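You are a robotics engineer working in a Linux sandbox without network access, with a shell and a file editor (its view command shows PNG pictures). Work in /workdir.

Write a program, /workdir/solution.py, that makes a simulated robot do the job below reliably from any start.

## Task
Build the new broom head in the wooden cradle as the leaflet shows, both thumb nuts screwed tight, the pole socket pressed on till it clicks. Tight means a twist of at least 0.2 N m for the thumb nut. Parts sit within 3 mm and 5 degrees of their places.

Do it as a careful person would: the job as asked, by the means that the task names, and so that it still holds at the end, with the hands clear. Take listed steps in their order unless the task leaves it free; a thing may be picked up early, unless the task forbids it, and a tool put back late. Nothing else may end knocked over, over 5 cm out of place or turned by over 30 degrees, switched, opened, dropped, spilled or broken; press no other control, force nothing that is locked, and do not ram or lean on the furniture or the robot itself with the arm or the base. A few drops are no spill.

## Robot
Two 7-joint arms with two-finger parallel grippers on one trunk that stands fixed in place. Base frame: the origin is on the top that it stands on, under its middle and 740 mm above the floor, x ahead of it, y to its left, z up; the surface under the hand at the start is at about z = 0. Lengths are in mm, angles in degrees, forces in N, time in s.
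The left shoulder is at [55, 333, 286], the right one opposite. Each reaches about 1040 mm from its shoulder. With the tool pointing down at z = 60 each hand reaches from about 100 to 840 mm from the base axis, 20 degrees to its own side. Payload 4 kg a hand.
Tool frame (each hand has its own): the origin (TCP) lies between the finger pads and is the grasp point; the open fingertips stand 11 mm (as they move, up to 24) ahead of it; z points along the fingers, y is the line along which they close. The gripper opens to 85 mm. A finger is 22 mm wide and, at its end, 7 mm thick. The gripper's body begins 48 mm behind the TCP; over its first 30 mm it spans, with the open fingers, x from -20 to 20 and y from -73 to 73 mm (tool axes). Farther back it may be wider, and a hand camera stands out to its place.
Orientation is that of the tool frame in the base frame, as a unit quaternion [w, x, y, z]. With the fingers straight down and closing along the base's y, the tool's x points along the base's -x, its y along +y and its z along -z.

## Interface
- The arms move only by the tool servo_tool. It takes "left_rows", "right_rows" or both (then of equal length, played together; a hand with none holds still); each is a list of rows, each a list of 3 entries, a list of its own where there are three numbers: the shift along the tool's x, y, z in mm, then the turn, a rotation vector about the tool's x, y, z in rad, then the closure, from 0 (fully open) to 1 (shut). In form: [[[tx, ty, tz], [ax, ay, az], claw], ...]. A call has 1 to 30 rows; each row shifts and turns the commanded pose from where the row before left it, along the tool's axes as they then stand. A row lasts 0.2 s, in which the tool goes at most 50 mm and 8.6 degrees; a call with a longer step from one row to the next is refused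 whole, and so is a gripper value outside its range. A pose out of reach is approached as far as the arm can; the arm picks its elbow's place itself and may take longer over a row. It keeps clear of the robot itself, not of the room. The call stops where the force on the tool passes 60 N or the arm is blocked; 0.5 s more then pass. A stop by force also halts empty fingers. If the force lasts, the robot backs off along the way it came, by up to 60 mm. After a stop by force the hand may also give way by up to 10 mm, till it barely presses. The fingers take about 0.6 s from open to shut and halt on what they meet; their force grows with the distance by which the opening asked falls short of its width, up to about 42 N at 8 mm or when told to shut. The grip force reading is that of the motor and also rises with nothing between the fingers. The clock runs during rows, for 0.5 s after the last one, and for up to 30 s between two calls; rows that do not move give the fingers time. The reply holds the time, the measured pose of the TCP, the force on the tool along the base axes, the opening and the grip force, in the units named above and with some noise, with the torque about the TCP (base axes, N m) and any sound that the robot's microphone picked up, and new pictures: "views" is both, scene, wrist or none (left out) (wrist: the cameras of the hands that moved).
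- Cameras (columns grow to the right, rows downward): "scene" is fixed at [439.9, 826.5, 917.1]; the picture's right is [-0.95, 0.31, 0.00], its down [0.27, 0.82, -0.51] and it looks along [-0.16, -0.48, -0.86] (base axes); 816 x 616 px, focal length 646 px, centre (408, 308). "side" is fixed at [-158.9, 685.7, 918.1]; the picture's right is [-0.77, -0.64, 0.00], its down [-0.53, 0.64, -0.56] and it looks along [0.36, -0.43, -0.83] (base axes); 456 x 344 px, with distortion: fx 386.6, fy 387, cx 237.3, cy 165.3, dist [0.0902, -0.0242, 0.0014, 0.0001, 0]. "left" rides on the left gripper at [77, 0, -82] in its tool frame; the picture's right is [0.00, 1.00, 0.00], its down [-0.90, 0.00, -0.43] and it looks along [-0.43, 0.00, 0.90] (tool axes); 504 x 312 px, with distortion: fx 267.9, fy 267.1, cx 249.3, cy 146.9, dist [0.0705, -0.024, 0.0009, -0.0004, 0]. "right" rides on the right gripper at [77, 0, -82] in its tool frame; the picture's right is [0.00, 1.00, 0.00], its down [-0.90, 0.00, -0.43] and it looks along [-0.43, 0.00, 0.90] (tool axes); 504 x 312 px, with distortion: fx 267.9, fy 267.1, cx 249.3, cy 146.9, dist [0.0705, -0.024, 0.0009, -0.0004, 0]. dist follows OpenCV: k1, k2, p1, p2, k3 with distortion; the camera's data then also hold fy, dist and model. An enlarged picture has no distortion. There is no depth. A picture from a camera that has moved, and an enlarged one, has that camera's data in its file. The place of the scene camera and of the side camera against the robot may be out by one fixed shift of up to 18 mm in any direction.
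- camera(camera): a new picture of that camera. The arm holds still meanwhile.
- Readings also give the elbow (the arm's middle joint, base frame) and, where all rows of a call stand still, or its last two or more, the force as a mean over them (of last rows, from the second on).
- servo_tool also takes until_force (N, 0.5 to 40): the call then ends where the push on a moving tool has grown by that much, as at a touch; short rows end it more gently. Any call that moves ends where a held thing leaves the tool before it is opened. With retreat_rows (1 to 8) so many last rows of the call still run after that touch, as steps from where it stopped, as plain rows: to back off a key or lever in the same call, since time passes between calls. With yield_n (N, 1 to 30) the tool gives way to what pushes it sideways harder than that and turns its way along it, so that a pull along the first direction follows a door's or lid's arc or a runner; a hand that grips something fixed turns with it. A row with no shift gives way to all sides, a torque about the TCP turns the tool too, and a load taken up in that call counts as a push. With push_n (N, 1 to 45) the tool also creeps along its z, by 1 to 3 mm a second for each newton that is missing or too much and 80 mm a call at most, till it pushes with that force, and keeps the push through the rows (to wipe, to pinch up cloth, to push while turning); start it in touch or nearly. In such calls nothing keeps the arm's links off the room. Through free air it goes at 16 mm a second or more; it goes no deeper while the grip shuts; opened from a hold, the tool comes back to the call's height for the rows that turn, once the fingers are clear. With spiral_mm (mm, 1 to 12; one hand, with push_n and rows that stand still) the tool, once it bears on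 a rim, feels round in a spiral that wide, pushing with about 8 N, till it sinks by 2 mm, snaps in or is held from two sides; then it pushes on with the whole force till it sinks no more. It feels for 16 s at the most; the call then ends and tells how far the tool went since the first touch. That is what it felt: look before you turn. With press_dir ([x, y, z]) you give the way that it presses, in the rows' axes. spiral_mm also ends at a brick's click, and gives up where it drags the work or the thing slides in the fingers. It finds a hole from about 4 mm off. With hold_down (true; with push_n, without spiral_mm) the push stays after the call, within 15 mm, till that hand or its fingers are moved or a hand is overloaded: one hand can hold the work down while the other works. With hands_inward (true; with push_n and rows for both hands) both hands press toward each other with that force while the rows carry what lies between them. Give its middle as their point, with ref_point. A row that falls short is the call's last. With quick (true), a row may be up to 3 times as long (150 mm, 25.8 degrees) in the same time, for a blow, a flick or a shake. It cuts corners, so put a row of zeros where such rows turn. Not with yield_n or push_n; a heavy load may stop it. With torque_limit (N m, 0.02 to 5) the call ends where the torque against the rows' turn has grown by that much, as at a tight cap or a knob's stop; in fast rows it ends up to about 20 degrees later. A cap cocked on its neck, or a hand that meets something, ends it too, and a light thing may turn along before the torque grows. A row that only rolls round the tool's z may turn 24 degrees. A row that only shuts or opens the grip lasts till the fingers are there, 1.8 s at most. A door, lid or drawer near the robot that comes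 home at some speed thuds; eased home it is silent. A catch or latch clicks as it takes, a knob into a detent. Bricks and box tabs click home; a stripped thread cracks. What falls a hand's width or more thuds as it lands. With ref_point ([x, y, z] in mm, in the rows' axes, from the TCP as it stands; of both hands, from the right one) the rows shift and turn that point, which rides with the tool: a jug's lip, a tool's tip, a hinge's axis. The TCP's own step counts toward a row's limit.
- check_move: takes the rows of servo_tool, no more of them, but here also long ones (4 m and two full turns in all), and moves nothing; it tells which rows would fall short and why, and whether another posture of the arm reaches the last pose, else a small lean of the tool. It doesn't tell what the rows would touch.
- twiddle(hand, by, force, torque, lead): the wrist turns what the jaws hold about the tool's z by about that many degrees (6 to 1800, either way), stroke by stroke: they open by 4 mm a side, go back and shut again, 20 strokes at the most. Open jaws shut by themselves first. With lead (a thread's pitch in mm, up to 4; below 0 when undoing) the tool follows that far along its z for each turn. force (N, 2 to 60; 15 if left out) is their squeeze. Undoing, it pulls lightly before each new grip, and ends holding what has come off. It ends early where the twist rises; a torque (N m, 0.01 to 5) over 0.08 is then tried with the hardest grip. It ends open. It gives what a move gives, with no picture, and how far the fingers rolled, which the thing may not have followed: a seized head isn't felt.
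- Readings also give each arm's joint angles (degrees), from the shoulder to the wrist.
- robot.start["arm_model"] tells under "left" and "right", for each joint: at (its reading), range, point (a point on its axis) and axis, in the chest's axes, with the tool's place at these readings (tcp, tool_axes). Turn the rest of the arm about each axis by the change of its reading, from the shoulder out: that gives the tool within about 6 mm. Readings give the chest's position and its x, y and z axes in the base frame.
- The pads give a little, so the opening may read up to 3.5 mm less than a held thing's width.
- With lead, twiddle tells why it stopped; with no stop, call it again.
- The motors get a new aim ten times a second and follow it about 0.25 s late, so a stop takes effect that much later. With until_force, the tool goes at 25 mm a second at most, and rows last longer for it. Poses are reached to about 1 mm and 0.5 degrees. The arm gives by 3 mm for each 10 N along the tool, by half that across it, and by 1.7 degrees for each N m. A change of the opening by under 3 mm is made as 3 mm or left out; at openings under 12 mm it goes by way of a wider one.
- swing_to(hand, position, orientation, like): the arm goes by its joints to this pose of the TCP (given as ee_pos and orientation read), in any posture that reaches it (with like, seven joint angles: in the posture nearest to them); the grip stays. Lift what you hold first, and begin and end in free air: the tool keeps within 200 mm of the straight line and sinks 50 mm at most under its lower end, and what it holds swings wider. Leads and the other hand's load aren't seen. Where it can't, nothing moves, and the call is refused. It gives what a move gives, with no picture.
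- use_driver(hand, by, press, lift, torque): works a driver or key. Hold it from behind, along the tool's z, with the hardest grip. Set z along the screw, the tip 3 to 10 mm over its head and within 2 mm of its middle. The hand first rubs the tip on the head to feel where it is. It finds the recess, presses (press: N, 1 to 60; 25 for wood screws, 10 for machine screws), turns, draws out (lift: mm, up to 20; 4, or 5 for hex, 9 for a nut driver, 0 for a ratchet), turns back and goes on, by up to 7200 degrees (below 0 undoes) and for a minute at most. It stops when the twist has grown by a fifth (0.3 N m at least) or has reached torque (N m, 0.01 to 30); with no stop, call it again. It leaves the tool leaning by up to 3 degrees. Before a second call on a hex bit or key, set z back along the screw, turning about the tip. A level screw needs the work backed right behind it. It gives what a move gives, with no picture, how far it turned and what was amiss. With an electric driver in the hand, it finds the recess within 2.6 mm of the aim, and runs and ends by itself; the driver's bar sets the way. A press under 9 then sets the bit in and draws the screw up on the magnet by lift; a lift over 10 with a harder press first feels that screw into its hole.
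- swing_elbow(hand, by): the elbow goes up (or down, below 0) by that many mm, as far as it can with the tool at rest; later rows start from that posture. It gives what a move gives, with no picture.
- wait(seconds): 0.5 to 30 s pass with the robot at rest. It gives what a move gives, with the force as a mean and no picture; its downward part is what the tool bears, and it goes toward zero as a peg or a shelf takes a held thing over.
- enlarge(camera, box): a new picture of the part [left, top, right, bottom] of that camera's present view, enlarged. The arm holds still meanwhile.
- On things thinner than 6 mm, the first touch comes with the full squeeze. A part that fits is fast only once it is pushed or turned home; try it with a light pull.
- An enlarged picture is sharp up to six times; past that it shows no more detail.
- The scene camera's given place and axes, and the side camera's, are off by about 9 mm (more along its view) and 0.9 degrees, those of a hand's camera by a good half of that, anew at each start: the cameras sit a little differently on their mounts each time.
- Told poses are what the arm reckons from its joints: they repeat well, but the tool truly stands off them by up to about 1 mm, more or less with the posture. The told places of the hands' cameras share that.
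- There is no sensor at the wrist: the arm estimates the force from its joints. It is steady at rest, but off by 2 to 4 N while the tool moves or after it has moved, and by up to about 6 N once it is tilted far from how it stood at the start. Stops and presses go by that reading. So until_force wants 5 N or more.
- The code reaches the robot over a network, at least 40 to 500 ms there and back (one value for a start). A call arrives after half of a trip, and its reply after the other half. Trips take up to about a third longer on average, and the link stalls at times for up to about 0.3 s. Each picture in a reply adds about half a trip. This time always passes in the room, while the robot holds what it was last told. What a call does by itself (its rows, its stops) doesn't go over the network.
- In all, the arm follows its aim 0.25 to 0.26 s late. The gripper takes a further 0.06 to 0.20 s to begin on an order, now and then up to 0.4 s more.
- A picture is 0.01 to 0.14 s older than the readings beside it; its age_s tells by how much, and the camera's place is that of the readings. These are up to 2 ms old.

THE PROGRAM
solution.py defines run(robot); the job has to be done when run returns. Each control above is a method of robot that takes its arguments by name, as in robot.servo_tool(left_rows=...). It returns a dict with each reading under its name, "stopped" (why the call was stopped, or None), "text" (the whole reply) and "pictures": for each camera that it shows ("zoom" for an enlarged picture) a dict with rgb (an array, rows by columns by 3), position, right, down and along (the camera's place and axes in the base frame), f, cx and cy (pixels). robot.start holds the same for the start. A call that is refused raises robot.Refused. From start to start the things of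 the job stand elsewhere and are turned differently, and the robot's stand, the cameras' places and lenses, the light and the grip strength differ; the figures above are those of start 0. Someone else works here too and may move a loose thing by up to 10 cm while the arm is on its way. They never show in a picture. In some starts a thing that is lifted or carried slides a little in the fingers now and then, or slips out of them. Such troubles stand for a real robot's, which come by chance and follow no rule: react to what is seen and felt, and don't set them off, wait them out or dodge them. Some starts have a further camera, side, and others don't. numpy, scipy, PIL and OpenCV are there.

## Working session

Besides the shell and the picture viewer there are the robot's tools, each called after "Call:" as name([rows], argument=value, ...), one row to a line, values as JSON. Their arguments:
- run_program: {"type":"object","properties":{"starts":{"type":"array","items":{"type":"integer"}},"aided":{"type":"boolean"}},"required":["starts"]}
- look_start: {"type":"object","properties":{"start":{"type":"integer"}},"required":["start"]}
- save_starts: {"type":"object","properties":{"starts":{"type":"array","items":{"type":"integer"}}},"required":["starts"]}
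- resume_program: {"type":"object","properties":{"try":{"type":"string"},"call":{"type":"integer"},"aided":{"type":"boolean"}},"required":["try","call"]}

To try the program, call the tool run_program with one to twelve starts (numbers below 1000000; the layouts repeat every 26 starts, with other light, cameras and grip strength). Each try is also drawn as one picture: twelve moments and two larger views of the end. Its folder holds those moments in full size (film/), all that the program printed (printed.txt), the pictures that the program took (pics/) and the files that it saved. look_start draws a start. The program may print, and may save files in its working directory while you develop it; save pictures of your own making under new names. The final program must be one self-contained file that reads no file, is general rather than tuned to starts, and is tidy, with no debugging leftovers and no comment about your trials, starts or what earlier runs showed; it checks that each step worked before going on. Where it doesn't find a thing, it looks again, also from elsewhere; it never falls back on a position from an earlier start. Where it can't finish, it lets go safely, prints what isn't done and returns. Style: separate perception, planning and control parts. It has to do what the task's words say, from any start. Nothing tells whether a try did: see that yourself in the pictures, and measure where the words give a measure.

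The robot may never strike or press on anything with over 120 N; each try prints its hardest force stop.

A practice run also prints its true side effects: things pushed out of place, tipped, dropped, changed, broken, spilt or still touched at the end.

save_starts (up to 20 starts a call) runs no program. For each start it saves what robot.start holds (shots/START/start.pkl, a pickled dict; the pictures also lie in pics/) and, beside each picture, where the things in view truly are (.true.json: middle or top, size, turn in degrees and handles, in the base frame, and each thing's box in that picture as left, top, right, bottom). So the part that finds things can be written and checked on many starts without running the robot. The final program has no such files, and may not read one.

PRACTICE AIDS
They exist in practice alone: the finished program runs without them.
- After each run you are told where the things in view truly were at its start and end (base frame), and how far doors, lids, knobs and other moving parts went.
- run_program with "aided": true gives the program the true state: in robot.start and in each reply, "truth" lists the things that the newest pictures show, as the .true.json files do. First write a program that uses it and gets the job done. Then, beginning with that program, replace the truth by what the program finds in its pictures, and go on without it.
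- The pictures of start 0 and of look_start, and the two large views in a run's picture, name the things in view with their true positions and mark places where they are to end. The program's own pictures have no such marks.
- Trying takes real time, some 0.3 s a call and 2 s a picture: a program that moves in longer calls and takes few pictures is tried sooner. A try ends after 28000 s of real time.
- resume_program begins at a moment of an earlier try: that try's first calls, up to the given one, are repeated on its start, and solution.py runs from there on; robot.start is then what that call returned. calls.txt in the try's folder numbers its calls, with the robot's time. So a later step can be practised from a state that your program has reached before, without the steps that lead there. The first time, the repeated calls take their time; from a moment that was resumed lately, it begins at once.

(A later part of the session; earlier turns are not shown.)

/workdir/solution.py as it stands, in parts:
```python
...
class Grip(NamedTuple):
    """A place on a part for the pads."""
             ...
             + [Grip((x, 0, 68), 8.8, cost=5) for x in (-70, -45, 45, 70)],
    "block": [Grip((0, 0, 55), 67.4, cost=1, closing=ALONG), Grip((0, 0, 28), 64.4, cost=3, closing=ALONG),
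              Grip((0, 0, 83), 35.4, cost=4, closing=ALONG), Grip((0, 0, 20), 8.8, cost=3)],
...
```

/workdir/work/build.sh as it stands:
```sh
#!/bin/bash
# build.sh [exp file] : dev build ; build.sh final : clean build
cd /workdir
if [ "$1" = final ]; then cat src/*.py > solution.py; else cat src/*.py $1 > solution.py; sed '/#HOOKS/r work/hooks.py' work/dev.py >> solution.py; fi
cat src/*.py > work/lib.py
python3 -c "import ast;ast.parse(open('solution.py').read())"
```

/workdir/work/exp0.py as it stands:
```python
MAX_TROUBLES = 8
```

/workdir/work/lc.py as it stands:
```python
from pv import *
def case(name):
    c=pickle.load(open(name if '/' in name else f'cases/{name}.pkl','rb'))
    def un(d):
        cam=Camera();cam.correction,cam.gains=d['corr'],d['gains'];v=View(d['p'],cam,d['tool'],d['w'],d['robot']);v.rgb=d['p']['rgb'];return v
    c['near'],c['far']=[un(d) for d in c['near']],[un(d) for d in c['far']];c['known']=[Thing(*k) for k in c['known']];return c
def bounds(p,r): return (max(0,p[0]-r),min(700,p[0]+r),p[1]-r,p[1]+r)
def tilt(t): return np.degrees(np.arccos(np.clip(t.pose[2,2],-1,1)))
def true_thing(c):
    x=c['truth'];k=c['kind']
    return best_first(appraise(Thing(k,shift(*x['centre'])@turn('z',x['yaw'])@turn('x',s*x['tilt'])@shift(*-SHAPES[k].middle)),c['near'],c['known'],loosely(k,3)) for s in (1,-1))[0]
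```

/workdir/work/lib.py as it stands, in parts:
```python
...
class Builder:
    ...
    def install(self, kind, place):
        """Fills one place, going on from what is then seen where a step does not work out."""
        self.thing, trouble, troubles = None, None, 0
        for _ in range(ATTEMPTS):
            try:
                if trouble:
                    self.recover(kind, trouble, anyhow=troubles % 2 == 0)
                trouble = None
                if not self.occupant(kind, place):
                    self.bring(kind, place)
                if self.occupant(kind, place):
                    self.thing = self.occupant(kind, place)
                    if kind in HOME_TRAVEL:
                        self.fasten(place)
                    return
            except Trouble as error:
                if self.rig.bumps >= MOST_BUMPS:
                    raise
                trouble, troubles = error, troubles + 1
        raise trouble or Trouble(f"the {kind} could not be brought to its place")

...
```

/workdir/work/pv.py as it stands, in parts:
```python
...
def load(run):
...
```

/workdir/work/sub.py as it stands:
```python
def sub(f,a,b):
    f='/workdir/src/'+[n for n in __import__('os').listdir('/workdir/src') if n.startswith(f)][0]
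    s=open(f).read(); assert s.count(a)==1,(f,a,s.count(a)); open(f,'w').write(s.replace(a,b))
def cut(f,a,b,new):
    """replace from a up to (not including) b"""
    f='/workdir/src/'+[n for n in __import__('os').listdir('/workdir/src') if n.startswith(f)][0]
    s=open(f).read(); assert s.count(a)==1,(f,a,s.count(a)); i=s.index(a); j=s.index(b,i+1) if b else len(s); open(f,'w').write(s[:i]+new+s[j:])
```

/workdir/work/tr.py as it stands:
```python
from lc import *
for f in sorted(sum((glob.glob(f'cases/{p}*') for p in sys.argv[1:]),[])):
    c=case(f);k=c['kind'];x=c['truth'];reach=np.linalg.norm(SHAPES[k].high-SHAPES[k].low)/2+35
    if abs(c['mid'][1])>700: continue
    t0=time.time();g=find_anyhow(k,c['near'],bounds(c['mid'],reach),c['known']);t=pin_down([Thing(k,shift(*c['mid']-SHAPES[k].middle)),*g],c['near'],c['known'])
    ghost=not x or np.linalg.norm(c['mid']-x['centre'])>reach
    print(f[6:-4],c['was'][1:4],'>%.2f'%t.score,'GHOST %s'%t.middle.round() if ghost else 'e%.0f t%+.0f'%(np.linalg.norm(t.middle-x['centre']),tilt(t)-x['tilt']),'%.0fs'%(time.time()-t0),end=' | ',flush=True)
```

```bash
cd /workdir/work; python3 - <<'E'
from sub import *
sub('10','Grip((0, 0, 55), 67.4','Grip((0, 0, 52), 67.4')
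E
cd /workdir; work/build.sh final; cp -r src work/src_v7; awk 'length>120' src/*.py; python3 -m pyflakes solution.py 2>&1 | head; cat src/00_geometry.py; cd work; (python3 tr.py strip block socket > a.txt 2>&1 &) ; (python3 tr.py frame cover nut_2[89] nut_27[567] > b.txt 2>&1 &)
```

```text
python3.13: No module named pyflakes
"""Builds the broom head in its cradle.

Lengths are in mm and angles in degrees; poses are 4 x 4 matrices in the base frame.
The file runs from geometry and part models over perception, planning and control to the job.
"""
import functools
import itertools
from typing import NamedTuple

import cv2
import numpy as np
from scipy.ndimage import distance_transform_edt, gaussian_filter
from scipy.sparse.csgraph import dijkstra
from scipy.spatial.transform import Rotation

HANDS = ("left", "right")


class Trouble(Exception):
    """A step did not work out."""


class Dropped(Trouble):
    """A part has left the fingers near a point."""

    def __init__(self, point):
        super().__init__("the part slipped out of the fingers")
        self.point = point


class NoWay(Trouble):
    """An arm cannot get where it is wanted."""


# ======================================================================================
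# Geometry
# ======================================================================================

def pose_of(rotation, position):
    pose = np.eye(4)
    pose[:3, :3] = rotation
    pose[:3, 3] = position
    return pose


def shift(x=0.0, y=0.0, z=0.0):
    return pose_of(np.eye(3), (x, y, z))


def turn(axis, degrees):
    return pose_of(Rotation.from_euler(axis, degrees, degrees=True).as_matrix(), (0, 0, 0))


def motion(step):
    """The pose change for three shifts and a rotation vector in rad."""
    return pose_of(Rotation.from_rotvec(step[3:]).as_matrix(), step[:3])


def step_of(pose):
    return np.r_[pose[:3, 3], Rotation.from_matrix(pose[:3, :3]).as_rotvec()]


def inverse(pose):
    return pose_of(pose[:3, :3].T, -pose[:3, :3].T @ pose[:3, 3])


def carry(pose, points):
    return np.asarray(points, float) @ pose[:3, :3].T + pose[:3, 3]


def unit(vectors):
    vectors = np.asarray(vectors, float)
    return vectors / np.maximum(np.linalg.norm(vectors, axis=-1, keepdims=True), 1e-9)


def difference(first, second):
    """Distance and angle between two poses."""
    step = step_of(inverse(first) @ second)
    return np.linalg.norm(step[:3]), np.degrees(np.linalg.norm(step[3:]))


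def raised(pose, height):
    return shift(z=height) @ pose


class Solid:
    """A convex body between a lower and an upper polygon."""

    def __init__(self, lower, upper, bottom, top, smooth=False):
        count = len(lower)
        low, high = np.c_[lower, np.full(count, bottom)], np.c_[upper, np.full(count, top)]
        next_low, next_high = np.roll(low, -1, 0), np.roll(high, -1, 0)
        sides = unit(np.cross(next_low - low, high - low))
        up = np.array([0.0, 0.0, 1.0])
        self.corners = np.r_[low, high]
        self.planes = np.r_[np.c_[sides, (sides * low).sum(1)], [[0, 0, -1, -bottom], [0, 0, 1, top]]]
        self.edges = []
        for i in range(count):
            self.edges += [(low[i], next_low[i], sides[i], -up, False),
                           (high[i], next_high[i], sides[i], up, False),
                           (low[i], high[i], sides[i], sides[i - 1], smooth)]


def rectangle(x0, x1, y0, y1):
    (x0, x1), (y0, y1) = sorted((x0, x1)), sorted((y0, y1))
    return np.array([[x0, y0], [x1, y0], [x1, y1], [x0, y1]], float)


def circle(radius, x=0.0, count=20):
    angles = 2 * np.pi * np.arange(count) / count
    return np.c_[x + radius * np.cos(angles), radius * np.sin(angles)]


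def box(x0, x1, y0, y1, bottom, top):
    return Solid(rectangle(x0, x1, y0, y1), rectangle(x0, x1, y0, y1), bottom, top)


def slab(half_length, half_width, bottom, top):
    return box(-half_length, half_length, -half_width, half_width, bottom, top)


def cone(low_radius, high_radius, bottom, top, x=0.0):
    return Solid(circle(low_radius, x), circle(high_radius, x), bottom, top, smooth=True)


def hole(radius, z, facing, x=0.0):
    """The rim of a round hole in a face that looks up (1) or down (-1)."""
    rim = np.c_[circle(radius, x, 12), np.full(12, z)]
    normal = np.array([0.0, 0.0, facing])
    return [(a, b, normal, normal, False) for a, b in zip(rim, np.roll(rim, -1, 0))]


class Shape:
    """A union of solids, with points along the edges that a camera can see."""

    def __init__(self, solids, rims=(), spacing=3.0):
        most = max(len(solid.planes) for solid in solids)
        self.planes = np.array([np.resize(solid.planes, (most, 4)) for solid in solids])
        self.corners = np.concatenate([solid.corners for solid in solids])
        self.low, self.high = self.corners.min(0), self.corners.max(0)
        self.middle = (self.low + self.high) / 2
        edges = self._sample([edge for solid in solids for edge in solid.edges], spacing)
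        point, _, first, second, smooth = edges
        filled = sum(self.distance(point + 0.1 * (a * first + b * second)) < 0
                     for a in (-1, 1) for b in (-1, 1))
        real = np.where(smooth, self.distance(point) > -0.05, filled % 2 == 1)
        edges = [column[real] for column in edges]
        if rims:
            edges = [np.concatenate(pair) for pair in zip(edges, self._sample(rims, spacing))]
        self.points, self.tangents, self.first_normals, self.second_normals, self.smooth = edges

    @staticmethod
    def _sample(edges, spacing):
        rows = []
        for start, end, first, second, smooth in edges:
            count = max(1, round(np.linalg.norm(end - start) / spacing))
            rows += [(start + (end - start) * (i + 0.5) / count, unit(end - start), first, second, smooth)
                     for i in range(count)]
        return [np.array(column) for column in zip(*rows)]

    def _heights(self, points):
        return np.tensordot(points, self.planes[..., :3], (-1, -1)) - self.planes[..., 3]

    def distance(self, points):
        """A lower bound of the distance from the shape, negative inside it."""
        return self._heights(points).max(-1).min(-1)

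    def hides(self, points, eye):
        """Which of the points lie behind the shape, seen from the eye."""
        length = np.linalg.norm(eye - points, axis=1)[:, None]
        off_line = np.linalg.norm(np.cross(self.middle - points, eye - points), axis=1) / length[:, 0]
        if not (off_line < np.linalg.norm(self.high - self.middle)).any():
            return np.zeros(len(points), bool)
        start = self._heights(points) + 0.05
        rate = (self._heights(eye) + 0.05 - start) / length[..., None]
        crossing = -start / np.where(np.abs(rate) < 1e-9, 1e-9, rate)
        enters = np.where(rate <= -1e-9, crossing, 0.3).max(-1)
        leaves = np.where(rate > -1e-9, crossing, np.inf).min(-1)
        return (np.maximum(enters, 0.3) < np.minimum(leaves, length)).any(1)

    def facing(self, eye):
        """Which edge points are on a side turned to the eye, and which on an outline."""
        first = ((eye - self.points) * self.first_normals).sum(1) > 0
        second = ((eye - self.points) * self.second_normals).sum(1) > 0
        return np.where(self.smooth, first != second, first | second), first != second

    def balls(self, spacing=14.0):
        """Balls (x, y, z, radius) that about fill the shape."""
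        size = self.high - self.low
        radius = min(size.min() / 2, spacing * 0.6)
        axes = [np.linspace(low + radius, high - radius, int(np.ceil((high - low - 2 * radius) / spacing)) + 1)
                for low, high in zip(self.low, self.high)]
        grid = np.array(list(itertools.product(*axes)))
        grid = grid[self.distance(grid) < radius * 0.7]
        return np.c_[grid, np.full(len(grid), radius)]
```

```bash
cd /workdir/work; sleep 560; cat a.txt; echo; cat b.txt
```

```text
block_275_262 .75 >0.75 e1 t-1 17s | block_276_288 .74 >0.74 e1 t+0 20s | block_278_461 .72 >0.72 e1 t+0 19s | block_296_361 .61 >0.61 e1 t+0 17s | block_296_419 one >0.51 e1 t+0 19s | block_296_430 one >0.55 e2 t-1 19s | block_296_471 one >0.57 e1 t+0 26s | block_296_534 one >0.54 e1 t+0 22s | block_296_544 one >0.56 e2 t+0 21s | block_296_636 .63 >0.62 e2 t+0 23s | block_296_672 .66 >0.66 e1 t+0 20s | block_296_708 .60 >0.60 e2 t-2 25s | socket_275_551 .90 >0.90 e1 t-0 9s | socket_275_586 .84 >0.84 e1 t-0 9s | socket_275_624 .90 >0.90 e1 t-0 9s | socket_277_709 .65 >0.65 e1 t+1 11s | socket_279_488 .77 >0.75 e1 t+0 11s | socket_288_552 .66 >0.67 e1 t+1 14s | socket_288_593 .86 >0.86 e0 t-0 10s | socket_289_687 .85 >0.85 e0 t-0 11s | socket_292_579 .88 >0.87 e1 t-0 10s | socket_296_967 .89 >0.89 e1 t+0 14s | strip_276_110 one >0.78 e1 t-1 20s | strip_276_120 one >0.84 e0 t-1 23s | strip_276_129 one >0.80 e1 t-1 20s | strip_276_167 one >0.78 e0 t-1 18s | strip_276_176 one >0.78 e0 t-1 20s | strip_276_186 .65 >0.84 e0 t-1 22s | strip_277_295 .81 >0.80 e1 t-0 16s | strip_277_323 one >0.82 e1 t-0 20s | strip_277_333 .83 >0.85 e1 t-0 23s | strip_277_362 .79 >0.79 e0 t-0 23s | 
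cover_276_467 .85 >0.85 e1 t-0 18s | cover_278_633 .87 >0.87 e1 t+0 16s | cover_278_732 .79 >0.82 e1 t+0 17s | cover_279_360 .88 >0.88 e0 t+0 18s | cover_289_396 .82 >0.82 e1 t+0 19s | cover_289_454 .87 >0.87 e1 t+0 17s | frame_275_68 .85 >0.85 e1 t+0 43s | frame_275_98 .89 >0.89 e1 t+0 54s | frame_277_103 .72 >0.72 e1 t-0 60s | frame_277_133 .72 >0.72 e1 t+0 52s | frame_277_161 .74 >0.74 e1 t-0 50s | frame_277_188 .74 >0.74 e1 t-0 46s | frame_277_217 .71 >0.71 e1 t-0 43s | frame_277_72 .72 >0.70 e1 t+0 37s | frame_279_71 .77 >0.77 e1 t+1 47s | 
```

```bash
pkill -f tr.py; cd /workdir; work/build.sh final; wc -l solution.py
```

```text
2558 solution.py
```

Call:
run_program(starts=[339,367,395,423,451,480])

```text
start 339: the program ran to its end; ended at 1023 s after 437 calls; force stops 0; side effects: none; picture: runs/037_start339/film.png
truly, at the start (base frame, mm): slotted frame middle [438.0, -201.0, 25.0], turned -78.0 degrees; bristle block middle [180.0, 268.0, 50.0], turned -100.0 degrees; bristle block middle [235.0, 259.0, 50.0], turned -100.0 degrees; bristle block middle [163.0, 169.0, 50.0], turned -100.0 degrees; bristle block middle [218.0, 160.0, 50.0], turned -100.0 degrees; squeegee strip middle [487.0, 134.0, 50.0], turned -91.0 degrees; head cover middle [246.0, -511.0, 23.0], turned -85.0 degrees; thumb nut middle [424.0, -487.0, 8.0], turned 66.0 degrees; thumb nut middle [184.0, -136.0, 8.0], turned -57.0 degrees; pole socket middle [500.0, -379.0, 15.0], turned 31.0 degrees; leaflet middle [624.0, -90.0, 133.0], turned -90.0 degrees; strip holder middle [486.0, 134.0, 15.0], turned -91.0 degrees; refill carton middle [660.0, -530.0, 60.0], turned -96.0 degrees
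truly, at the end (base frame, mm): slotted frame middle [301.0, -89.0, 99.0], turned -90.0 degrees; bristle block middle [285.0, -43.0, 64.0], turned -90.0 degrees; bristle block middle [318.0, -135.0, 64.0], turned -90.0 degrees; bristle block middle [318.0, -43.0, 64.0], turned -90.0 degrees; bristle block middle [285.0, -135.0, 64.0], turned -90.0 degrees; squeegee strip middle [301.0, -88.0, 64.0], turned -90.0 degrees; head cover middle [301.0, -90.0, 109.0], turned -90.0 degrees; thumb nut middle [301.0, -191.0, 120.0], turned 101.0 degrees; thumb nut middle [301.0, 13.0, 120.0], turned -55.0 degrees; pole socket middle [301.0, -90.0, 145.0], turned -45.0 degrees
The broom head is built.

start 367: the program ran to its end; ended at 1176 s after 409 calls; force stops 0; side effects: none; picture: runs/037_start367/film.png
truly, at the start (base frame, mm): slotted frame middle [424.0, -114.0, 25.0], turned -117.0 degrees; bristle block middle [280.0, 274.0, 50.0], turned -95.0 degrees; bristle block middle [335.0, 269.0, 50.0], turned -95.0 degrees; bristle block middle [270.0, 175.0, 50.0], turned -95.0 degrees; bristle block middle [326.0, 170.0, 50.0], turned -95.0 degrees; squeegee strip middle [434.0, 190.0, 50.0], turned -90.0 degrees; head cover middle [240.0, -370.0, 23.0], turned -81.0 degrees; thumb nut middle [372.0, -558.0, 8.0], turned 110.0 degrees; thumb nut middle [571.0, -351.0, 8.0], turned -178.0 degrees; pole socket middle [362.0, -337.0, 15.0], turned -150.0 degrees; strip holder middle [433.0, 190.0, 15.0], turned -90.0 degrees; leaflet middle [625.0, -70.0, 133.0], turned -89.0 degrees; bristle holder middle [303.0, 222.0, 18.0], turned -95.0 degrees
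truly, at the end (base frame, mm): slotted frame middle [299.0, -89.0, 99.0], turned 90.0 degrees; bristle block middle [315.0, -135.0, 64.0], turned -90.0 degrees; bristle block middle [282.0, -135.0, 64.0], turned -90.0 degrees; bristle block middle [315.0, -43.0, 64.0], turned -90.0 degrees; bristle block middle [282.0, -43.0, 64.0], turned -90.0 degrees; squeegee strip middle [299.0, -89.0, 64.0], turned -90.0 degrees; head cover middle [299.0, -90.0, 109.0], turned -90.0 degrees; thumb nut middle [299.0, 13.0, 120.0], turned -126.0 degrees; thumb nut middle [300.0, -191.0, 120.0], turned -146.0 degrees; pole socket middle [299.0, -90.0, 145.0], turned 38.0 degrees
The broom head is built.

start 395: the program ran to its end; ended at 1036 s after 393 calls; force stops 0; side effects: none; picture: runs/037_start395/film.png
truly, at the start (base frame, mm): slotted frame middle [422.0, -2.0, 25.0], turned -73.0 degrees; bristle block middle [201.0, 273.0, 50.0], turned -101.0 degrees; bristle block middle [256.0, 262.0, 50.0], turned -101.0 degrees; bristle block middle [183.0, 174.0, 50.0], turned -101.0 degrees; bristle block middle [238.0, 164.0, 50.0], turned -101.0 degrees; squeegee strip middle [443.0, 258.0, 50.0], turned -86.0 degrees; head cover middle [224.0, -371.0, 23.0], turned 133.0 degrees; thumb nut middle [399.0, -258.0, 8.0], turned -50.0 degrees; thumb nut middle [404.0, -205.0, 8.0], turned 65.0 degrees; pole socket middle [487.0, -494.0, 15.0], turned -176.0 degrees; leaflet middle [604.0, -90.0, 133.0], turned -92.0 degrees; refill carton middle [660.0, -530.0, 60.0], turned -96.0 degrees; strip holder middle [442.0, 258.0, 15.0], turned -86.0 degrees; bristle holder middle [219.0, 218.0, 18.0], turned -101.0 degrees
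truly, at the end (base frame, mm): slotted frame middle [300.0, -90.0, 99.0], turned -90.0 degrees; bristle block middle [284.0, -44.0, 64.0], turned -90.0 degrees; bristle block middle [317.0, -43.0, 64.0], turned -90.0 degrees; bristle block middle [284.0, -136.0, 64.0], turned -90.0 degrees; bristle block middle [317.0, -136.0, 64.0], turned -90.0 degrees; squeegee strip middle [300.0, -91.0, 64.0], turned 90.0 degrees; head cover middle [300.0, -90.0, 109.0], turned 91.0 degrees; thumb nut middle [300.0, -192.0, 120.0], turned -76.0 degrees; thumb nut middle [300.0, 12.0, 120.0], turned 12.0 degrees; pole socket middle [300.0, -90.0, 145.0], turned -59.0 degrees
The broom head is built.

start 423: the program ran to its end; ended at 1119 s after 428 calls; force stops 0; side effects: none; picture: runs/037_start423/film.png
truly, at the start (base frame, mm): slotted frame middle [417.0, -57.0, 25.0], turned -83.0 degrees; bristle block middle [223.0, 256.0, 50.0], turned -73.0 degrees; bristle block middle [277.0, 272.0, 50.0], turned -73.0 degrees; bristle block middle [253.0, 160.0, 50.0], turned -73.0 degrees; bristle block middle [306.0, 177.0, 50.0], turned -73.0 degrees; squeegee strip middle [421.0, 267.0, 50.0], turned -91.0 degrees; head cover middle [318.0, -391.0, 23.0], turned -1.0 degrees; thumb nut middle [534.0, -331.0, 8.0], turned -78.0 degrees; thumb nut middle [427.0, -286.0, 8.0], turned -48.0 degrees; pole socket middle [341.0, -293.0, 15.0], turned -113.0 degrees; leaflet middle [612.0, -52.0, 133.0], turned -91.0 degrees; strip holder middle [420.0, 267.0, 15.0], turned -91.0 degrees; refill carton middle [660.0, -530.0, 60.0], turned -96.0 degrees; bristle holder middle [265.0, 216.0, 18.0], turned -73.0 degrees
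truly, at the end (base frame, mm): slotted frame middle [300.0, -90.0, 99.0], turned -89.0 degrees; bristle block middle [283.0, -44.0, 64.0], turned -89.0 degrees; bristle block middle [316.0, -45.0, 64.0], turned -90.0 degrees; bristle block middle [284.0, -137.0, 64.0], turned -89.0 degrees; bristle block middle [317.0, -136.0, 64.0], turned -89.0 degrees; squeegee strip middle [300.0, -90.0, 64.0], turned -89.0 degrees; head cover middle [300.0, -90.0, 109.0], turned 90.0 degrees; thumb nut middle [299.0, 12.0, 120.0], turned -72.0 degrees; thumb nut middle [301.0, -192.0, 120.0], turned -45.0 degrees; pole socket middle [300.0, -89.0, 145.0], turned -27.0 degrees
The broom head is built.

start 451: the program ran to its end; ended at 1275 s after 481 calls; force stops 0; side effects: none; picture: runs/037_start451/film.png
truly, at the start (base frame, mm): slotted frame middle [423.0, 103.0, 25.0], turned 84.0 degrees; bristle block middle [156.0, 536.0, 50.0], turned -95.0 degrees; bristle block middle [212.0, 531.0, 50.0], turned -95.0 degrees; bristle block middle [148.0, 436.0, 50.0], turned -95.0 degrees; bristle block middle [204.0, 431.0, 50.0], turned -95.0 degrees; squeegee strip middle [396.0, 519.0, 50.0], turned -126.0 degrees; head cover middle [124.0, 24.0, 23.0], turned -73.0 degrees; thumb nut middle [181.0, 248.0, 8.0], turned 64.0 degrees; thumb nut middle [377.0, -87.0, 8.0], turned -65.0 degrees; pole socket middle [234.0, 118.0, 15.0], turned 75.0 degrees; strip holder middle [395.0, 519.0, 15.0], turned -126.0 degrees; bristle holder middle [180.0, 484.0, 18.0], turned -95.0 degrees; leaflet middle [624.0, 210.0, 133.0], turned -90.0 degrees
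truly, at the end (base frame, mm): slotted frame middle [300.0, 210.0, 99.0], turned 90.0 degrees; bristle block middle [285.0, 164.0, 64.0], turned 90.0 degrees; bristle block middle [318.0, 164.0, 64.0], turned 90.0 degrees; bristle block middle [284.0, 256.0, 64.0], turned -89.0 degrees; bristle block middle [317.0, 257.0, 64.0], turned -90.0 degrees; squeegee strip middle [301.0, 210.0, 64.0], turned 90.0 degrees; head cover middle [301.0, 209.0, 109.0], turned -90.0 degrees; thumb nut middle [300.0, 312.0, 120.0], turned 39.0 degrees; thumb nut middle [301.0, 108.0, 120.0], turned -90.0 degrees; pole socket middle [301.0, 209.0, 145.0], turned 49.0 degrees
The broom head is built.

start 480: the program ran to its end; ended at 1095 s after 440 calls; force stops 0; side effects: none; picture: runs/037_start480/film.png
truly, at the start (base frame, mm): slotted frame middle [449.0, -102.0, 25.0], turned 95.0 degrees; bristle block middle [182.0, 191.0, 50.0], turned -122.0 degrees; bristle block middle [230.0, 161.0, 50.0], turned -122.0 degrees; bristle block middle [129.0, 106.0, 50.0], turned -122.0 degrees; bristle block middle [177.0, 76.0, 50.0], turned -122.0 degrees; squeegee strip middle [438.0, 156.0, 50.0], turned -106.0 degrees; head cover middle [410.0, -429.0, 23.0], turned 115.0 degrees; thumb nut middle [218.0, -104.0, 8.0], turned 104.0 degrees; thumb nut middle [487.0, -262.0, 8.0], turned -43.0 degrees; pole socket middle [359.0, -261.0, 15.0], turned -142.0 degrees; strip holder middle [437.0, 156.0, 15.0], turned -106.0 degrees; leaflet middle [627.0, -22.0, 133.0], turned -91.0 degrees; bristle holder middle [179.0, 134.0, 18.0], turned -122.0 degrees
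truly, at the end (base frame, mm): slotted frame middle [301.0, -40.0, 99.0], turned 90.0 degrees; bristle block middle [284.0, 6.0, 64.0], turned -90.0 degrees; bristle block middle [285.0, -85.0, 64.0], turned -90.0 degrees; bristle block middle [318.0, 6.0, 64.0], turned -90.0 degrees; bristle block middle [318.0, -85.0, 64.0], turned -90.0 degrees; squeegee strip middle [301.0, -39.0, 64.0], turned 90.0 degrees; head cover middle [301.0, -40.0, 109.0], turned -90.0 degrees; thumb nut middle [301.0, 62.0, 120.0], turned 107.0 degrees; thumb nut middle [301.0, -142.0, 120.0], turned -10.0 degrees; pole socket middle [301.0, -40.0, 145.0], turned -78.0 degrees
The broom head is built.
```

```bash
cd /workdir/runs; ls 037_start451; grep -c . 037_start451/calls.txt; grep -i -E "twiddle|push_n" 037_start451/calls.txt | cut -c1-250 | tail -8
```

```text
calls.txt
film
film.png
pics
printed.txt
solution.py
481
281 633.2 s twiddle
282 704.4 s twiddle
283 743.4 s twiddle
334 900.2 s twiddle
335 971.7 s twiddle
336 1010.6 s twiddle
```

View /workdir/runs/037_start451/film.png

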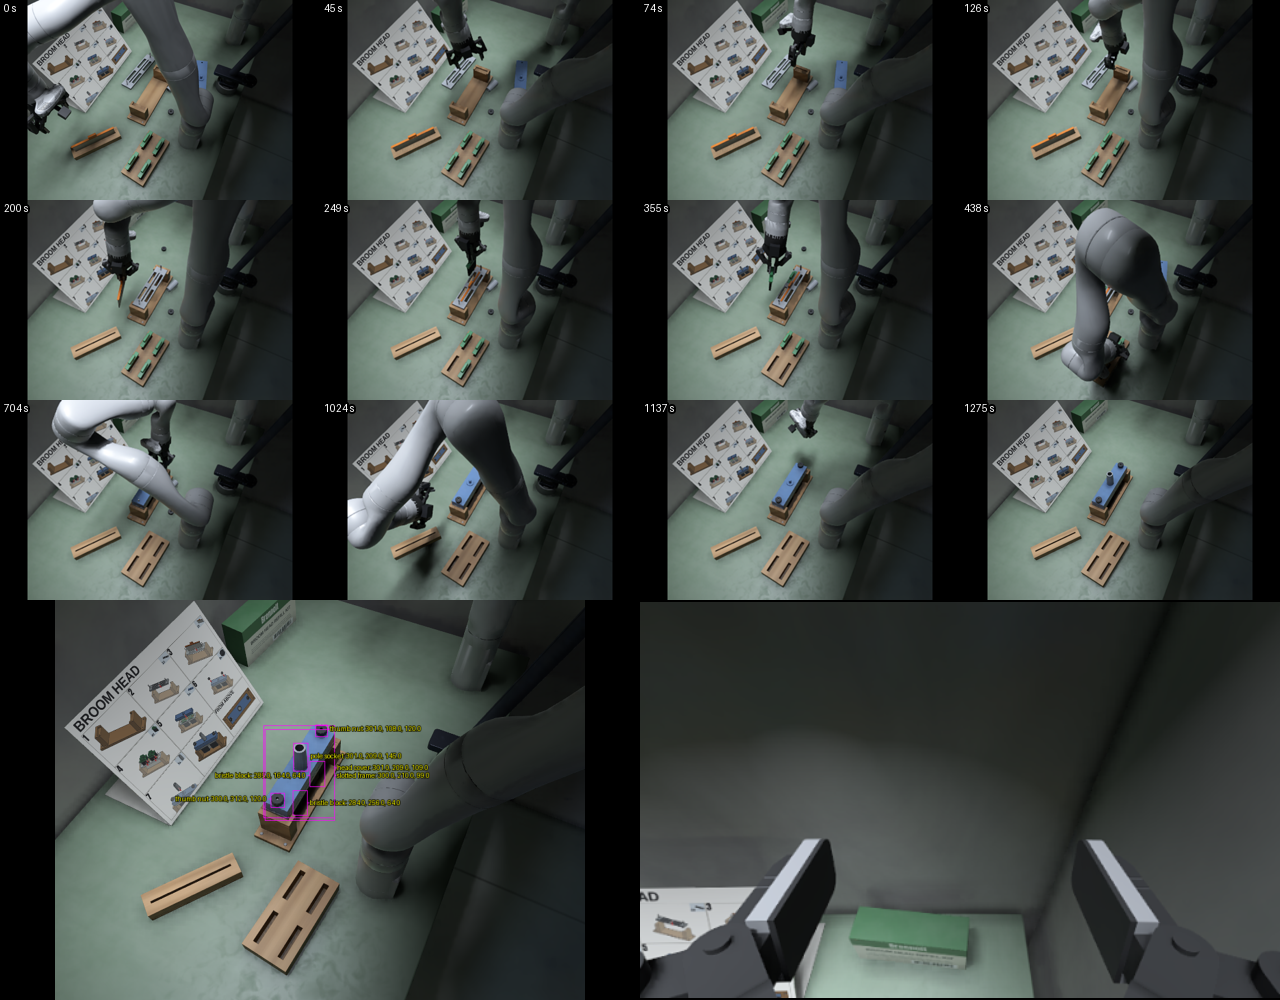

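```bash
cd /workdir/work; python3 - <<'E'
from sub import *
sub('60','''                trouble, troubles = error, troubles + 1
''','''                print(f"While fitting the {kind}: {error}.")
                trouble, troubles = error, troubles + 1
''')
E
cd /workdir; rm -f runs/035_*/log.pkl; work/build.sh work/exp0.py; cat work/na.py; df -h /workdir | tail -1
```

```text
"""anomalies only: na.py RUNPREFIX"""
import sys, glob, re
for pre in sys.argv[1:]:
  for d in sorted(glob.glob(f'/workdir/runs/{pre}*')):
    try: L = open(d + '/notes.txt').read().split('\n')
    except FileNotFoundError: print('==', d, 'no notes'); continue
    print('==', d.split('/')[-1], open(d + '/printed.txt').read().strip().split('}')[-1][:200])
    out = []
    for l in L:
        n = (re.match(r'\[(\d+)\]', l) or [0, '?'])[1]
        if 'TROUBLE' in l:
            if ' bring ' in l or ' fasten ' in l or ' recover ' in l: out.append(f'{n}:T ' + l.split('TROUBLE')[1][:70])
        elif 'DROPPED' in l: out.append(n + ':DROP')
        elif 'REFUSED' in l: out.append(f'{n}:ref')
        elif 'EXC' in l or 'Error' in l: out.append(l[:300])
        elif 'make_sure' in l: out.append(n + ':ms' + re.sub(r'\.\d*(?=[ \]])(?! \[)', '', re.sub(r'\s+', ' ', l.split('->')[1])).replace('TRUE-EST ', 'e').replace('[ ', '['))
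        elif 'find_fallen' in l: out.append(l.split('fallen ')[1])
        elif 'hand_over' in l or 'reseat' in l: out.append(re.sub(r'\s+', ' ', l)[:130])
        elif 'take_stock' in l and 'missing []' not in l: out.append(f'{n}:' + re.search(r'missing \[.*?\]', l)[0])
        elif re.search(r' plan \w', l) and not re.search(r'plan table \w+ [\d.]+ w30', l): out.append(l[:60])
        elif ' watch ' in l: out.append(f'{n}:wa ' + ' '.join(l.split()[2:7]))
        elif ' fasten ' in l: out.append(f'{n}:f' + l.split(' h ')[-1])
        elif 'heard' in l and 'snap' not in l and 'thud' not in l: out.append(f'{n}:' + l[l.index('heard'):][:40])
        elif 'stopped' in l and 'torque asked' not in l and 'left the tool' not in l and 'as was asked' not in l: out.append(f'{n}:' + l[l.index('stopped'):][:90])
        elif 'touch_down' in l:
            z = float(re.search(r'err \[(.*?)\]', l)[1].split()[2])
            if z > 14: out.append(f'{n}:td{z:.0f}')
        elif re.search(r' (inspect|examine|tell_ends) ', l):
            s = float(re.search(r'sup ([\d.]+)', l)[1])
            if s < 0.58: out.append(f'{n}:' + ' '.join(l.split()[1:3]) + f' {s}')
    print('  ', re.sub(r'DROP \| \d+:T  the part slipped out of the fingers', 'DROP', ' | '.join(out))[:2600])
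/dev/vda        252G  4.4G   77G   6% /
```

Call:
run_program(starts=[534,561,590,598,626,654], aided=true)

```text
start 534: the program ran to its end; ended at 1079 s after 422 calls; force stops 0; side effects: none; picture: runs/038_start534/film.png
truly, at the start (base frame, mm): slotted frame middle [395.0, -83.0, 25.0], turned -88.0 degrees; bristle block middle [154.0, 181.0, 50.0], turned -92.0 degrees; bristle block middle [210.0, 179.0, 50.0], turned -92.0 degrees; bristle block middle [150.0, 81.0, 50.0], turned -92.0 degrees; bristle block middle [206.0, 79.0, 50.0], turned -92.0 degrees; squeegee strip middle [350.0, 177.0, 50.0], turned -72.0 degrees; head cover middle [230.0, -453.0, 23.0], turned 17.0 degrees; thumb nut middle [212.0, -218.0, 8.0], turned -6.0 degrees; thumb nut middle [424.0, -325.0, 8.0], turned 159.0 degrees; pole socket middle [384.0, -243.0, 15.0], turned 176.0 degrees; leaflet middle [613.0, -16.0, 133.0], turned -90.0 degrees; strip holder middle [349.0, 176.0, 15.0], turned -72.0 degrees; refill carton middle [660.0, -530.0, 60.0], turned -96.0 degrees
truly, at the end (base frame, mm): slotted frame middle [301.0, -90.0, 99.0], turned -90.0 degrees; bristle block middle [285.0, -43.0, 64.0], turned -90.0 degrees; bristle block middle [318.0, -43.0, 64.0], turned -90.0 degrees; bristle block middle [318.0, -135.0, 64.0], turned -90.0 degrees; bristle block middle [285.0, -135.0, 64.0], turned -90.0 degrees; squeegee strip middle [301.0, -89.0, 64.0], turned -90.0 degrees; head cover middle [301.0, -89.0, 109.0], turned 90.0 degrees; thumb nut middle [301.0, 12.0, 120.0], turned -6.0 degrees; thumb nut middle [301.0, -192.0, 120.0], turned 164.0 degrees; pole socket middle [301.0, -89.0, 145.0], turned 20.0 degrees
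The broom head is built.

start 561: the program ran to its end; ended at 1135 s after 393 calls; force stops 0; side effects: none; picture: runs/038_start561/film.png
truly, at the start (base frame, mm): slotted frame middle [421.0, -97.0, 25.0], turned -101.0 degrees; bristle block middle [164.0, 259.0, 50.0], turned -75.0 degrees; bristle block middle [218.0, 274.0, 50.0], turned -75.0 degrees; bristle block middle [190.0, 163.0, 50.0], turned -75.0 degrees; bristle block middle [244.0, 178.0, 50.0], turned -75.0 degrees; squeegee strip middle [348.0, 223.0, 50.0], turned -101.0 degrees; head cover middle [192.0, -349.0, 23.0], turned -75.0 degrees; thumb nut middle [183.0, -164.0, 8.0], turned 165.0 degrees; thumb nut middle [475.0, -322.0, 8.0], turned -167.0 degrees; pole socket middle [381.0, -403.0, 15.0], turned -50.0 degrees; refill carton middle [660.0, -530.0, 60.0], turned -96.0 degrees; strip holder middle [347.0, 223.0, 15.0], turned -101.0 degrees; bristle holder middle [204.0, 218.0, 18.0], turned -75.0 degrees; leaflet middle [602.0, -76.0, 133.0], turned -88.0 degrees
truly, at the end (base frame, mm): slotted frame middle [301.0, -90.0, 99.0], turned -90.0 degrees; bristle block middle [284.0, -45.0, 64.0], turned -90.0 degrees; bristle block middle [317.0, -44.0, 64.0], turned -90.0 degrees; bristle block middle [285.0, -136.0, 64.0], turned -90.0 degrees; bristle block middle [318.0, -136.0, 64.0], turned -90.0 degrees; squeegee strip middle [301.0, -90.0, 64.0], turned 90.0 degrees; head cover middle [301.0, -90.0, 109.0], turned -90.0 degrees; thumb nut middle [301.0, -192.0, 120.0], turned 169.0 degrees; thumb nut middle [301.0, 12.0, 120.0], turned -105.0 degrees; pole socket middle [301.0, -90.0, 145.0], turned 149.0 degrees
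The broom head is built.

start 590: the program ran to its end; ended at 1039 s after 417 calls; force stops 0; side effects: none; picture: runs/038_start590/film.png
truly, at the start (base frame, mm): slotted frame middle [428.0, -29.0, 25.0], turned -102.0 degrees; bristle block middle [286.0, 284.0, 50.0], turned -100.0 degrees; bristle block middle [341.0, 275.0, 50.0], turned -100.0 degrees; bristle block middle [269.0, 186.0, 50.0], turned -100.0 degrees; bristle block middle [324.0, 176.0, 50.0], turned -100.0 degrees; squeegee strip middle [493.0, 232.0, 50.0], turned -63.0 degrees; head cover middle [359.0, -417.0, 23.0], turned 13.0 degrees; thumb nut middle [166.0, -8.0, 8.0], turned -16.0 degrees; thumb nut middle [158.0, -390.0, 8.0], turned 32.0 degrees; pole socket middle [420.0, -296.0, 15.0], turned 151.0 degrees; leaflet middle [624.0, -154.0, 133.0], turned -89.0 degrees; bristle holder middle [305.0, 230.0, 18.0], turned -100.0 degrees; refill carton middle [660.0, -530.0, 60.0], turned -96.0 degrees; strip holder middle [492.0, 231.0, 15.0], turned -63.0 degrees
truly, at the end (base frame, mm): slotted frame middle [301.0, -89.0, 99.0], turned -90.0 degrees; bristle block middle [285.0, -43.0, 64.0], turned 90.0 degrees; bristle block middle [318.0, -43.0, 64.0], turned 90.0 degrees; bristle block middle [285.0, -135.0, 64.0], turned -90.0 degrees; bristle block middle [318.0, -135.0, 64.0], turned 90.0 degrees; squeegee strip middle [301.0, -89.0, 64.0], turned -90.0 degrees; head cover middle [301.0, -88.0, 109.0], turned 90.0 degrees; thumb nut middle [301.0, -191.0, 120.0], turned -71.0 degrees; thumb nut middle [301.0, 13.0, 120.0], turned -15.0 degrees; pole socket middle [301.0, -88.0, 145.0], turned 22.0 degrees
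The broom head is built.

start 598: the program ran to its end; ended at 1038 s after 413 calls; force stops 0; side effects: none; picture: runs/038_start598/film.png
truly, at the start (base frame, mm): slotted frame middle [406.0, 201.0, 25.0], turned -87.0 degrees; bristle block middle [168.0, 611.0, 50.0], turned -108.0 degrees; bristle block middle [221.0, 594.0, 50.0], turned -108.0 degrees; bristle block middle [137.0, 516.0, 50.0], turned -108.0 degrees; bristle block middle [191.0, 499.0, 50.0], turned -108.0 degrees; squeegee strip middle [419.0, 609.0, 50.0], turned -89.0 degrees; head cover middle [173.0, 79.0, 23.0], turned -32.0 degrees; thumb nut middle [522.0, -14.0, 8.0], turned 11.0 degrees; thumb nut middle [451.0, -60.0, 8.0], turned -166.0 degrees; pole socket middle [531.0, 53.0, 15.0], turned -27.0 degrees; bristle holder middle [179.0, 555.0, 18.0], turned -108.0 degrees; strip holder middle [418.0, 609.0, 15.0], turned -89.0 degrees; leaflet middle [619.0, 311.0, 133.0], turned -89.0 degrees; refill carton middle [660.0, -130.0, 60.0], turned -96.0 degrees
truly, at the end (base frame, mm): slotted frame middle [300.0, 311.0, 99.0], turned -90.0 degrees; bristle block middle [317.0, 265.0, 64.0], turned 90.0 degrees; bristle block middle [285.0, 265.0, 64.0], turned 90.0 degrees; bristle block middle [317.0, 358.0, 64.0], turned -90.0 degrees; bristle block middle [284.0, 357.0, 64.0], turned -90.0 degrees; squeegee strip middle [301.0, 310.0, 64.0], turned -90.0 degrees; head cover middle [301.0, 311.0, 109.0], turned -90.0 degrees; thumb nut middle [300.0, 413.0, 120.0], turned 43.0 degrees; thumb nut middle [301.0, 209.0, 120.0], turned -130.0 degrees; pole socket middle [301.0, 311.0, 145.0], turned 22.0 degrees
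The broom head is built.

start 626: the program ran to its end; ended at 1163 s after 424 calls; force stops 0; side effects: none; picture: runs/038_start626/film.png
truly, at the start (base frame, mm): slotted frame middle [399.0, 386.0, 25.0], turned -94.0 degrees; bristle block middle [201.0, 627.0, 50.0], turned -83.0 degrees; bristle block middle [257.0, 634.0, 50.0], turned -83.0 degrees; bristle block middle [214.0, 528.0, 50.0], turned -83.0 degrees; bristle block middle [269.0, 535.0, 50.0], turned -83.0 degrees; squeegee strip middle [352.0, 682.0, 50.0], turned -85.0 degrees; head cover middle [234.0, 47.0, 23.0], turned 3.0 degrees; thumb nut middle [385.0, 228.0, 8.0], turned 76.0 degrees; thumb nut middle [183.0, 141.0, 8.0], turned 31.0 degrees; pole socket middle [398.0, 161.0, 15.0], turned 78.0 degrees; bristle holder middle [235.0, 581.0, 18.0], turned -83.0 degrees; strip holder middle [351.0, 682.0, 15.0], turned -85.0 degrees; leaflet middle [611.0, 228.0, 133.0], turned -92.0 degrees; refill carton middle [660.0, -130.0, 60.0], turned -96.0 degrees
truly, at the end (base frame, mm): slotted frame middle [300.0, 311.0, 99.0], turned -90.0 degrees; bristle block middle [285.0, 265.0, 64.0], turned 90.0 degrees; bristle block middle [318.0, 265.0, 64.0], turned -89.0 degrees; bristle block middle [283.0, 357.0, 64.0], turned -90.0 degrees; bristle block middle [316.0, 357.0, 64.0], turned -90.0 degrees; squeegee strip middle [301.0, 311.0, 64.0], turned -90.0 degrees; head cover middle [301.0, 311.0, 109.0], turned 90.0 degrees; thumb nut middle [300.0, 413.0, 120.0], turned 49.0 degrees; thumb nut middle [301.0, 209.0, 120.0], turned 2.0 degrees; pole socket middle [301.0, 311.0, 145.0], turned -59.0 degrees
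The broom head is built.

start 654: the program ran to its end; ended at 1326 s after 551 calls; force stops 0; side effects: none; picture: runs/038_start654/film.png
truly, at the start (base frame, mm): slotted frame middle [238.0, -13.0, 25.0], turned -149.0 degrees; bristle block middle [195.0, 626.0, 50.0], turned -115.0 degrees; bristle block middle [245.0, 602.0, 50.0], turned -115.0 degrees; bristle block middle [152.0, 536.0, 50.0], turned -115.0 degrees; bristle block middle [203.0, 512.0, 50.0], turned -115.0 degrees; squeegee strip middle [357.0, 556.0, 50.0], turned -103.0 degrees; head cover middle [362.0, -198.0, 23.0], turned -178.0 degrees; thumb nut middle [508.0, -26.0, 8.0], turned -67.0 degrees; thumb nut middle [420.0, 181.0, 8.0], turned -28.0 degrees; pole socket middle [356.0, 155.0, 15.0], turned -116.0 degrees; leaflet middle [563.0, 312.0, 133.0], turned -91.0 degrees; strip holder middle [355.0, 556.0, 15.0], turned -103.0 degrees; refill carton middle [610.0, -180.0, 60.0], turned -96.0 degrees; bristle holder middle [199.0, 569.0, 18.0], turned -115.0 degrees
truly, at the end (base frame, mm): slotted frame middle [251.0, 260.0, 99.0], turned -90.0 degrees; bristle block middle [235.0, 214.0, 64.0], turned 90.0 degrees; bristle block middle [268.0, 215.0, 64.0], turned 90.0 degrees; bristle block middle [267.0, 307.0, 64.0], turned 90.0 degrees; bristle block middle [234.0, 306.0, 64.0], turned 90.0 degrees; head cover middle [251.0, 261.0, 109.0], turned -90.0 degrees; thumb nut middle [250.0, 362.0, 120.0], turned -7.0 degrees; thumb nut middle [251.0, 158.0, 120.0], turned -53.0 degrees; pole socket middle [251.0, 261.0, 145.0], turned -104.0 degrees
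While fitting the strip: the part slipped out of the fingers.
While fitting the cover: the cover is not where it was.
While fitting the socket: the part slipped out of the fingers.
The broom head is built.
```

```bash
cd /workdir/work; python3 na.py 038; python3 - <<'E'
import pickle
L,S=pickle.load(open('../runs/038_start654/log.pkl','rb'))
r=[(i,t['centre'],t['tilt']) for i,(n,k,o) in enumerate(L) for t in o.get('truth',[]) if t['name']=='squeegee strip'];print(r[-2:],len(L))
E
```

```text
== 038_start534 The broom head is built.
   15:missing ['strip'] | 29:missing ['strip'] | 292:f0.9 | 340:f0.3 | 372:inspect socket 0.48 | 375:inspect socket 0.57 | 415:f0.6
== 038_start561 The broom head is built.
   202:stopped in row 3 (right hand): it sank and bears again, or is held from two sides; the com | 288:f0.5 | 334:f0.9 | 386:f0.7
== 038_start590 The broom head is built.
   286:f0.3 | 334:f1.1 | 410:f0.8
== 038_start598 The broom head is built.
   200:td66 | 228:td37 | 283:f0.6 | 331:f0.6 | 369:inspect socket 0.56 | 406:f0.8
== 038_start626 The broom head is built.
   123:wa block l True sup 0.62 | 165:wa block l True sup 0.58 | 314:f0.6 | 362:f1.2 | 374:inspect socket 0.46 | 377:inspect socket 0.56 | 417:f1.1
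== 038_start654 While fitting the strip: the part slipped out of the fingers.
While fitting the cover: the cover is not where it was.
While fitting the socket: the part slipped out of the fingers.
The broom head is b
   86:T  the part slipped out of the fingers | 111:ms 0.80 [356 556 50 ] e[-0 0 -0 ] tilt 0/0 | strip True | [111] plan seat left 1.3 w8.8 0s | 190:wa block l True sup 0.62 | 249:td70 | 262:wa block l True sup 0.59 | 282:inspect cover 0.09 | 282:T  the cover is not where it was | 313:td36 | 370:f0.9 | 419:f0.7 | 438:T  the part slipped out of the fingers | 460:ms 0.88 [317 178 14] e[0 0 -0] tilt 93/93 | socket True | [460] plan table right 8.5 w60 2s | 497:ms 0.78 [319 -160 15] e[0 0 -1] tilt 93/93 | socket True | [497] plan seat left 10.8 w30 0s | 544:f0.5
[(550, [250.0, 260.0, 64.0], 0), (551, [250.0, 260.0, 64.0], 0)] 552
```

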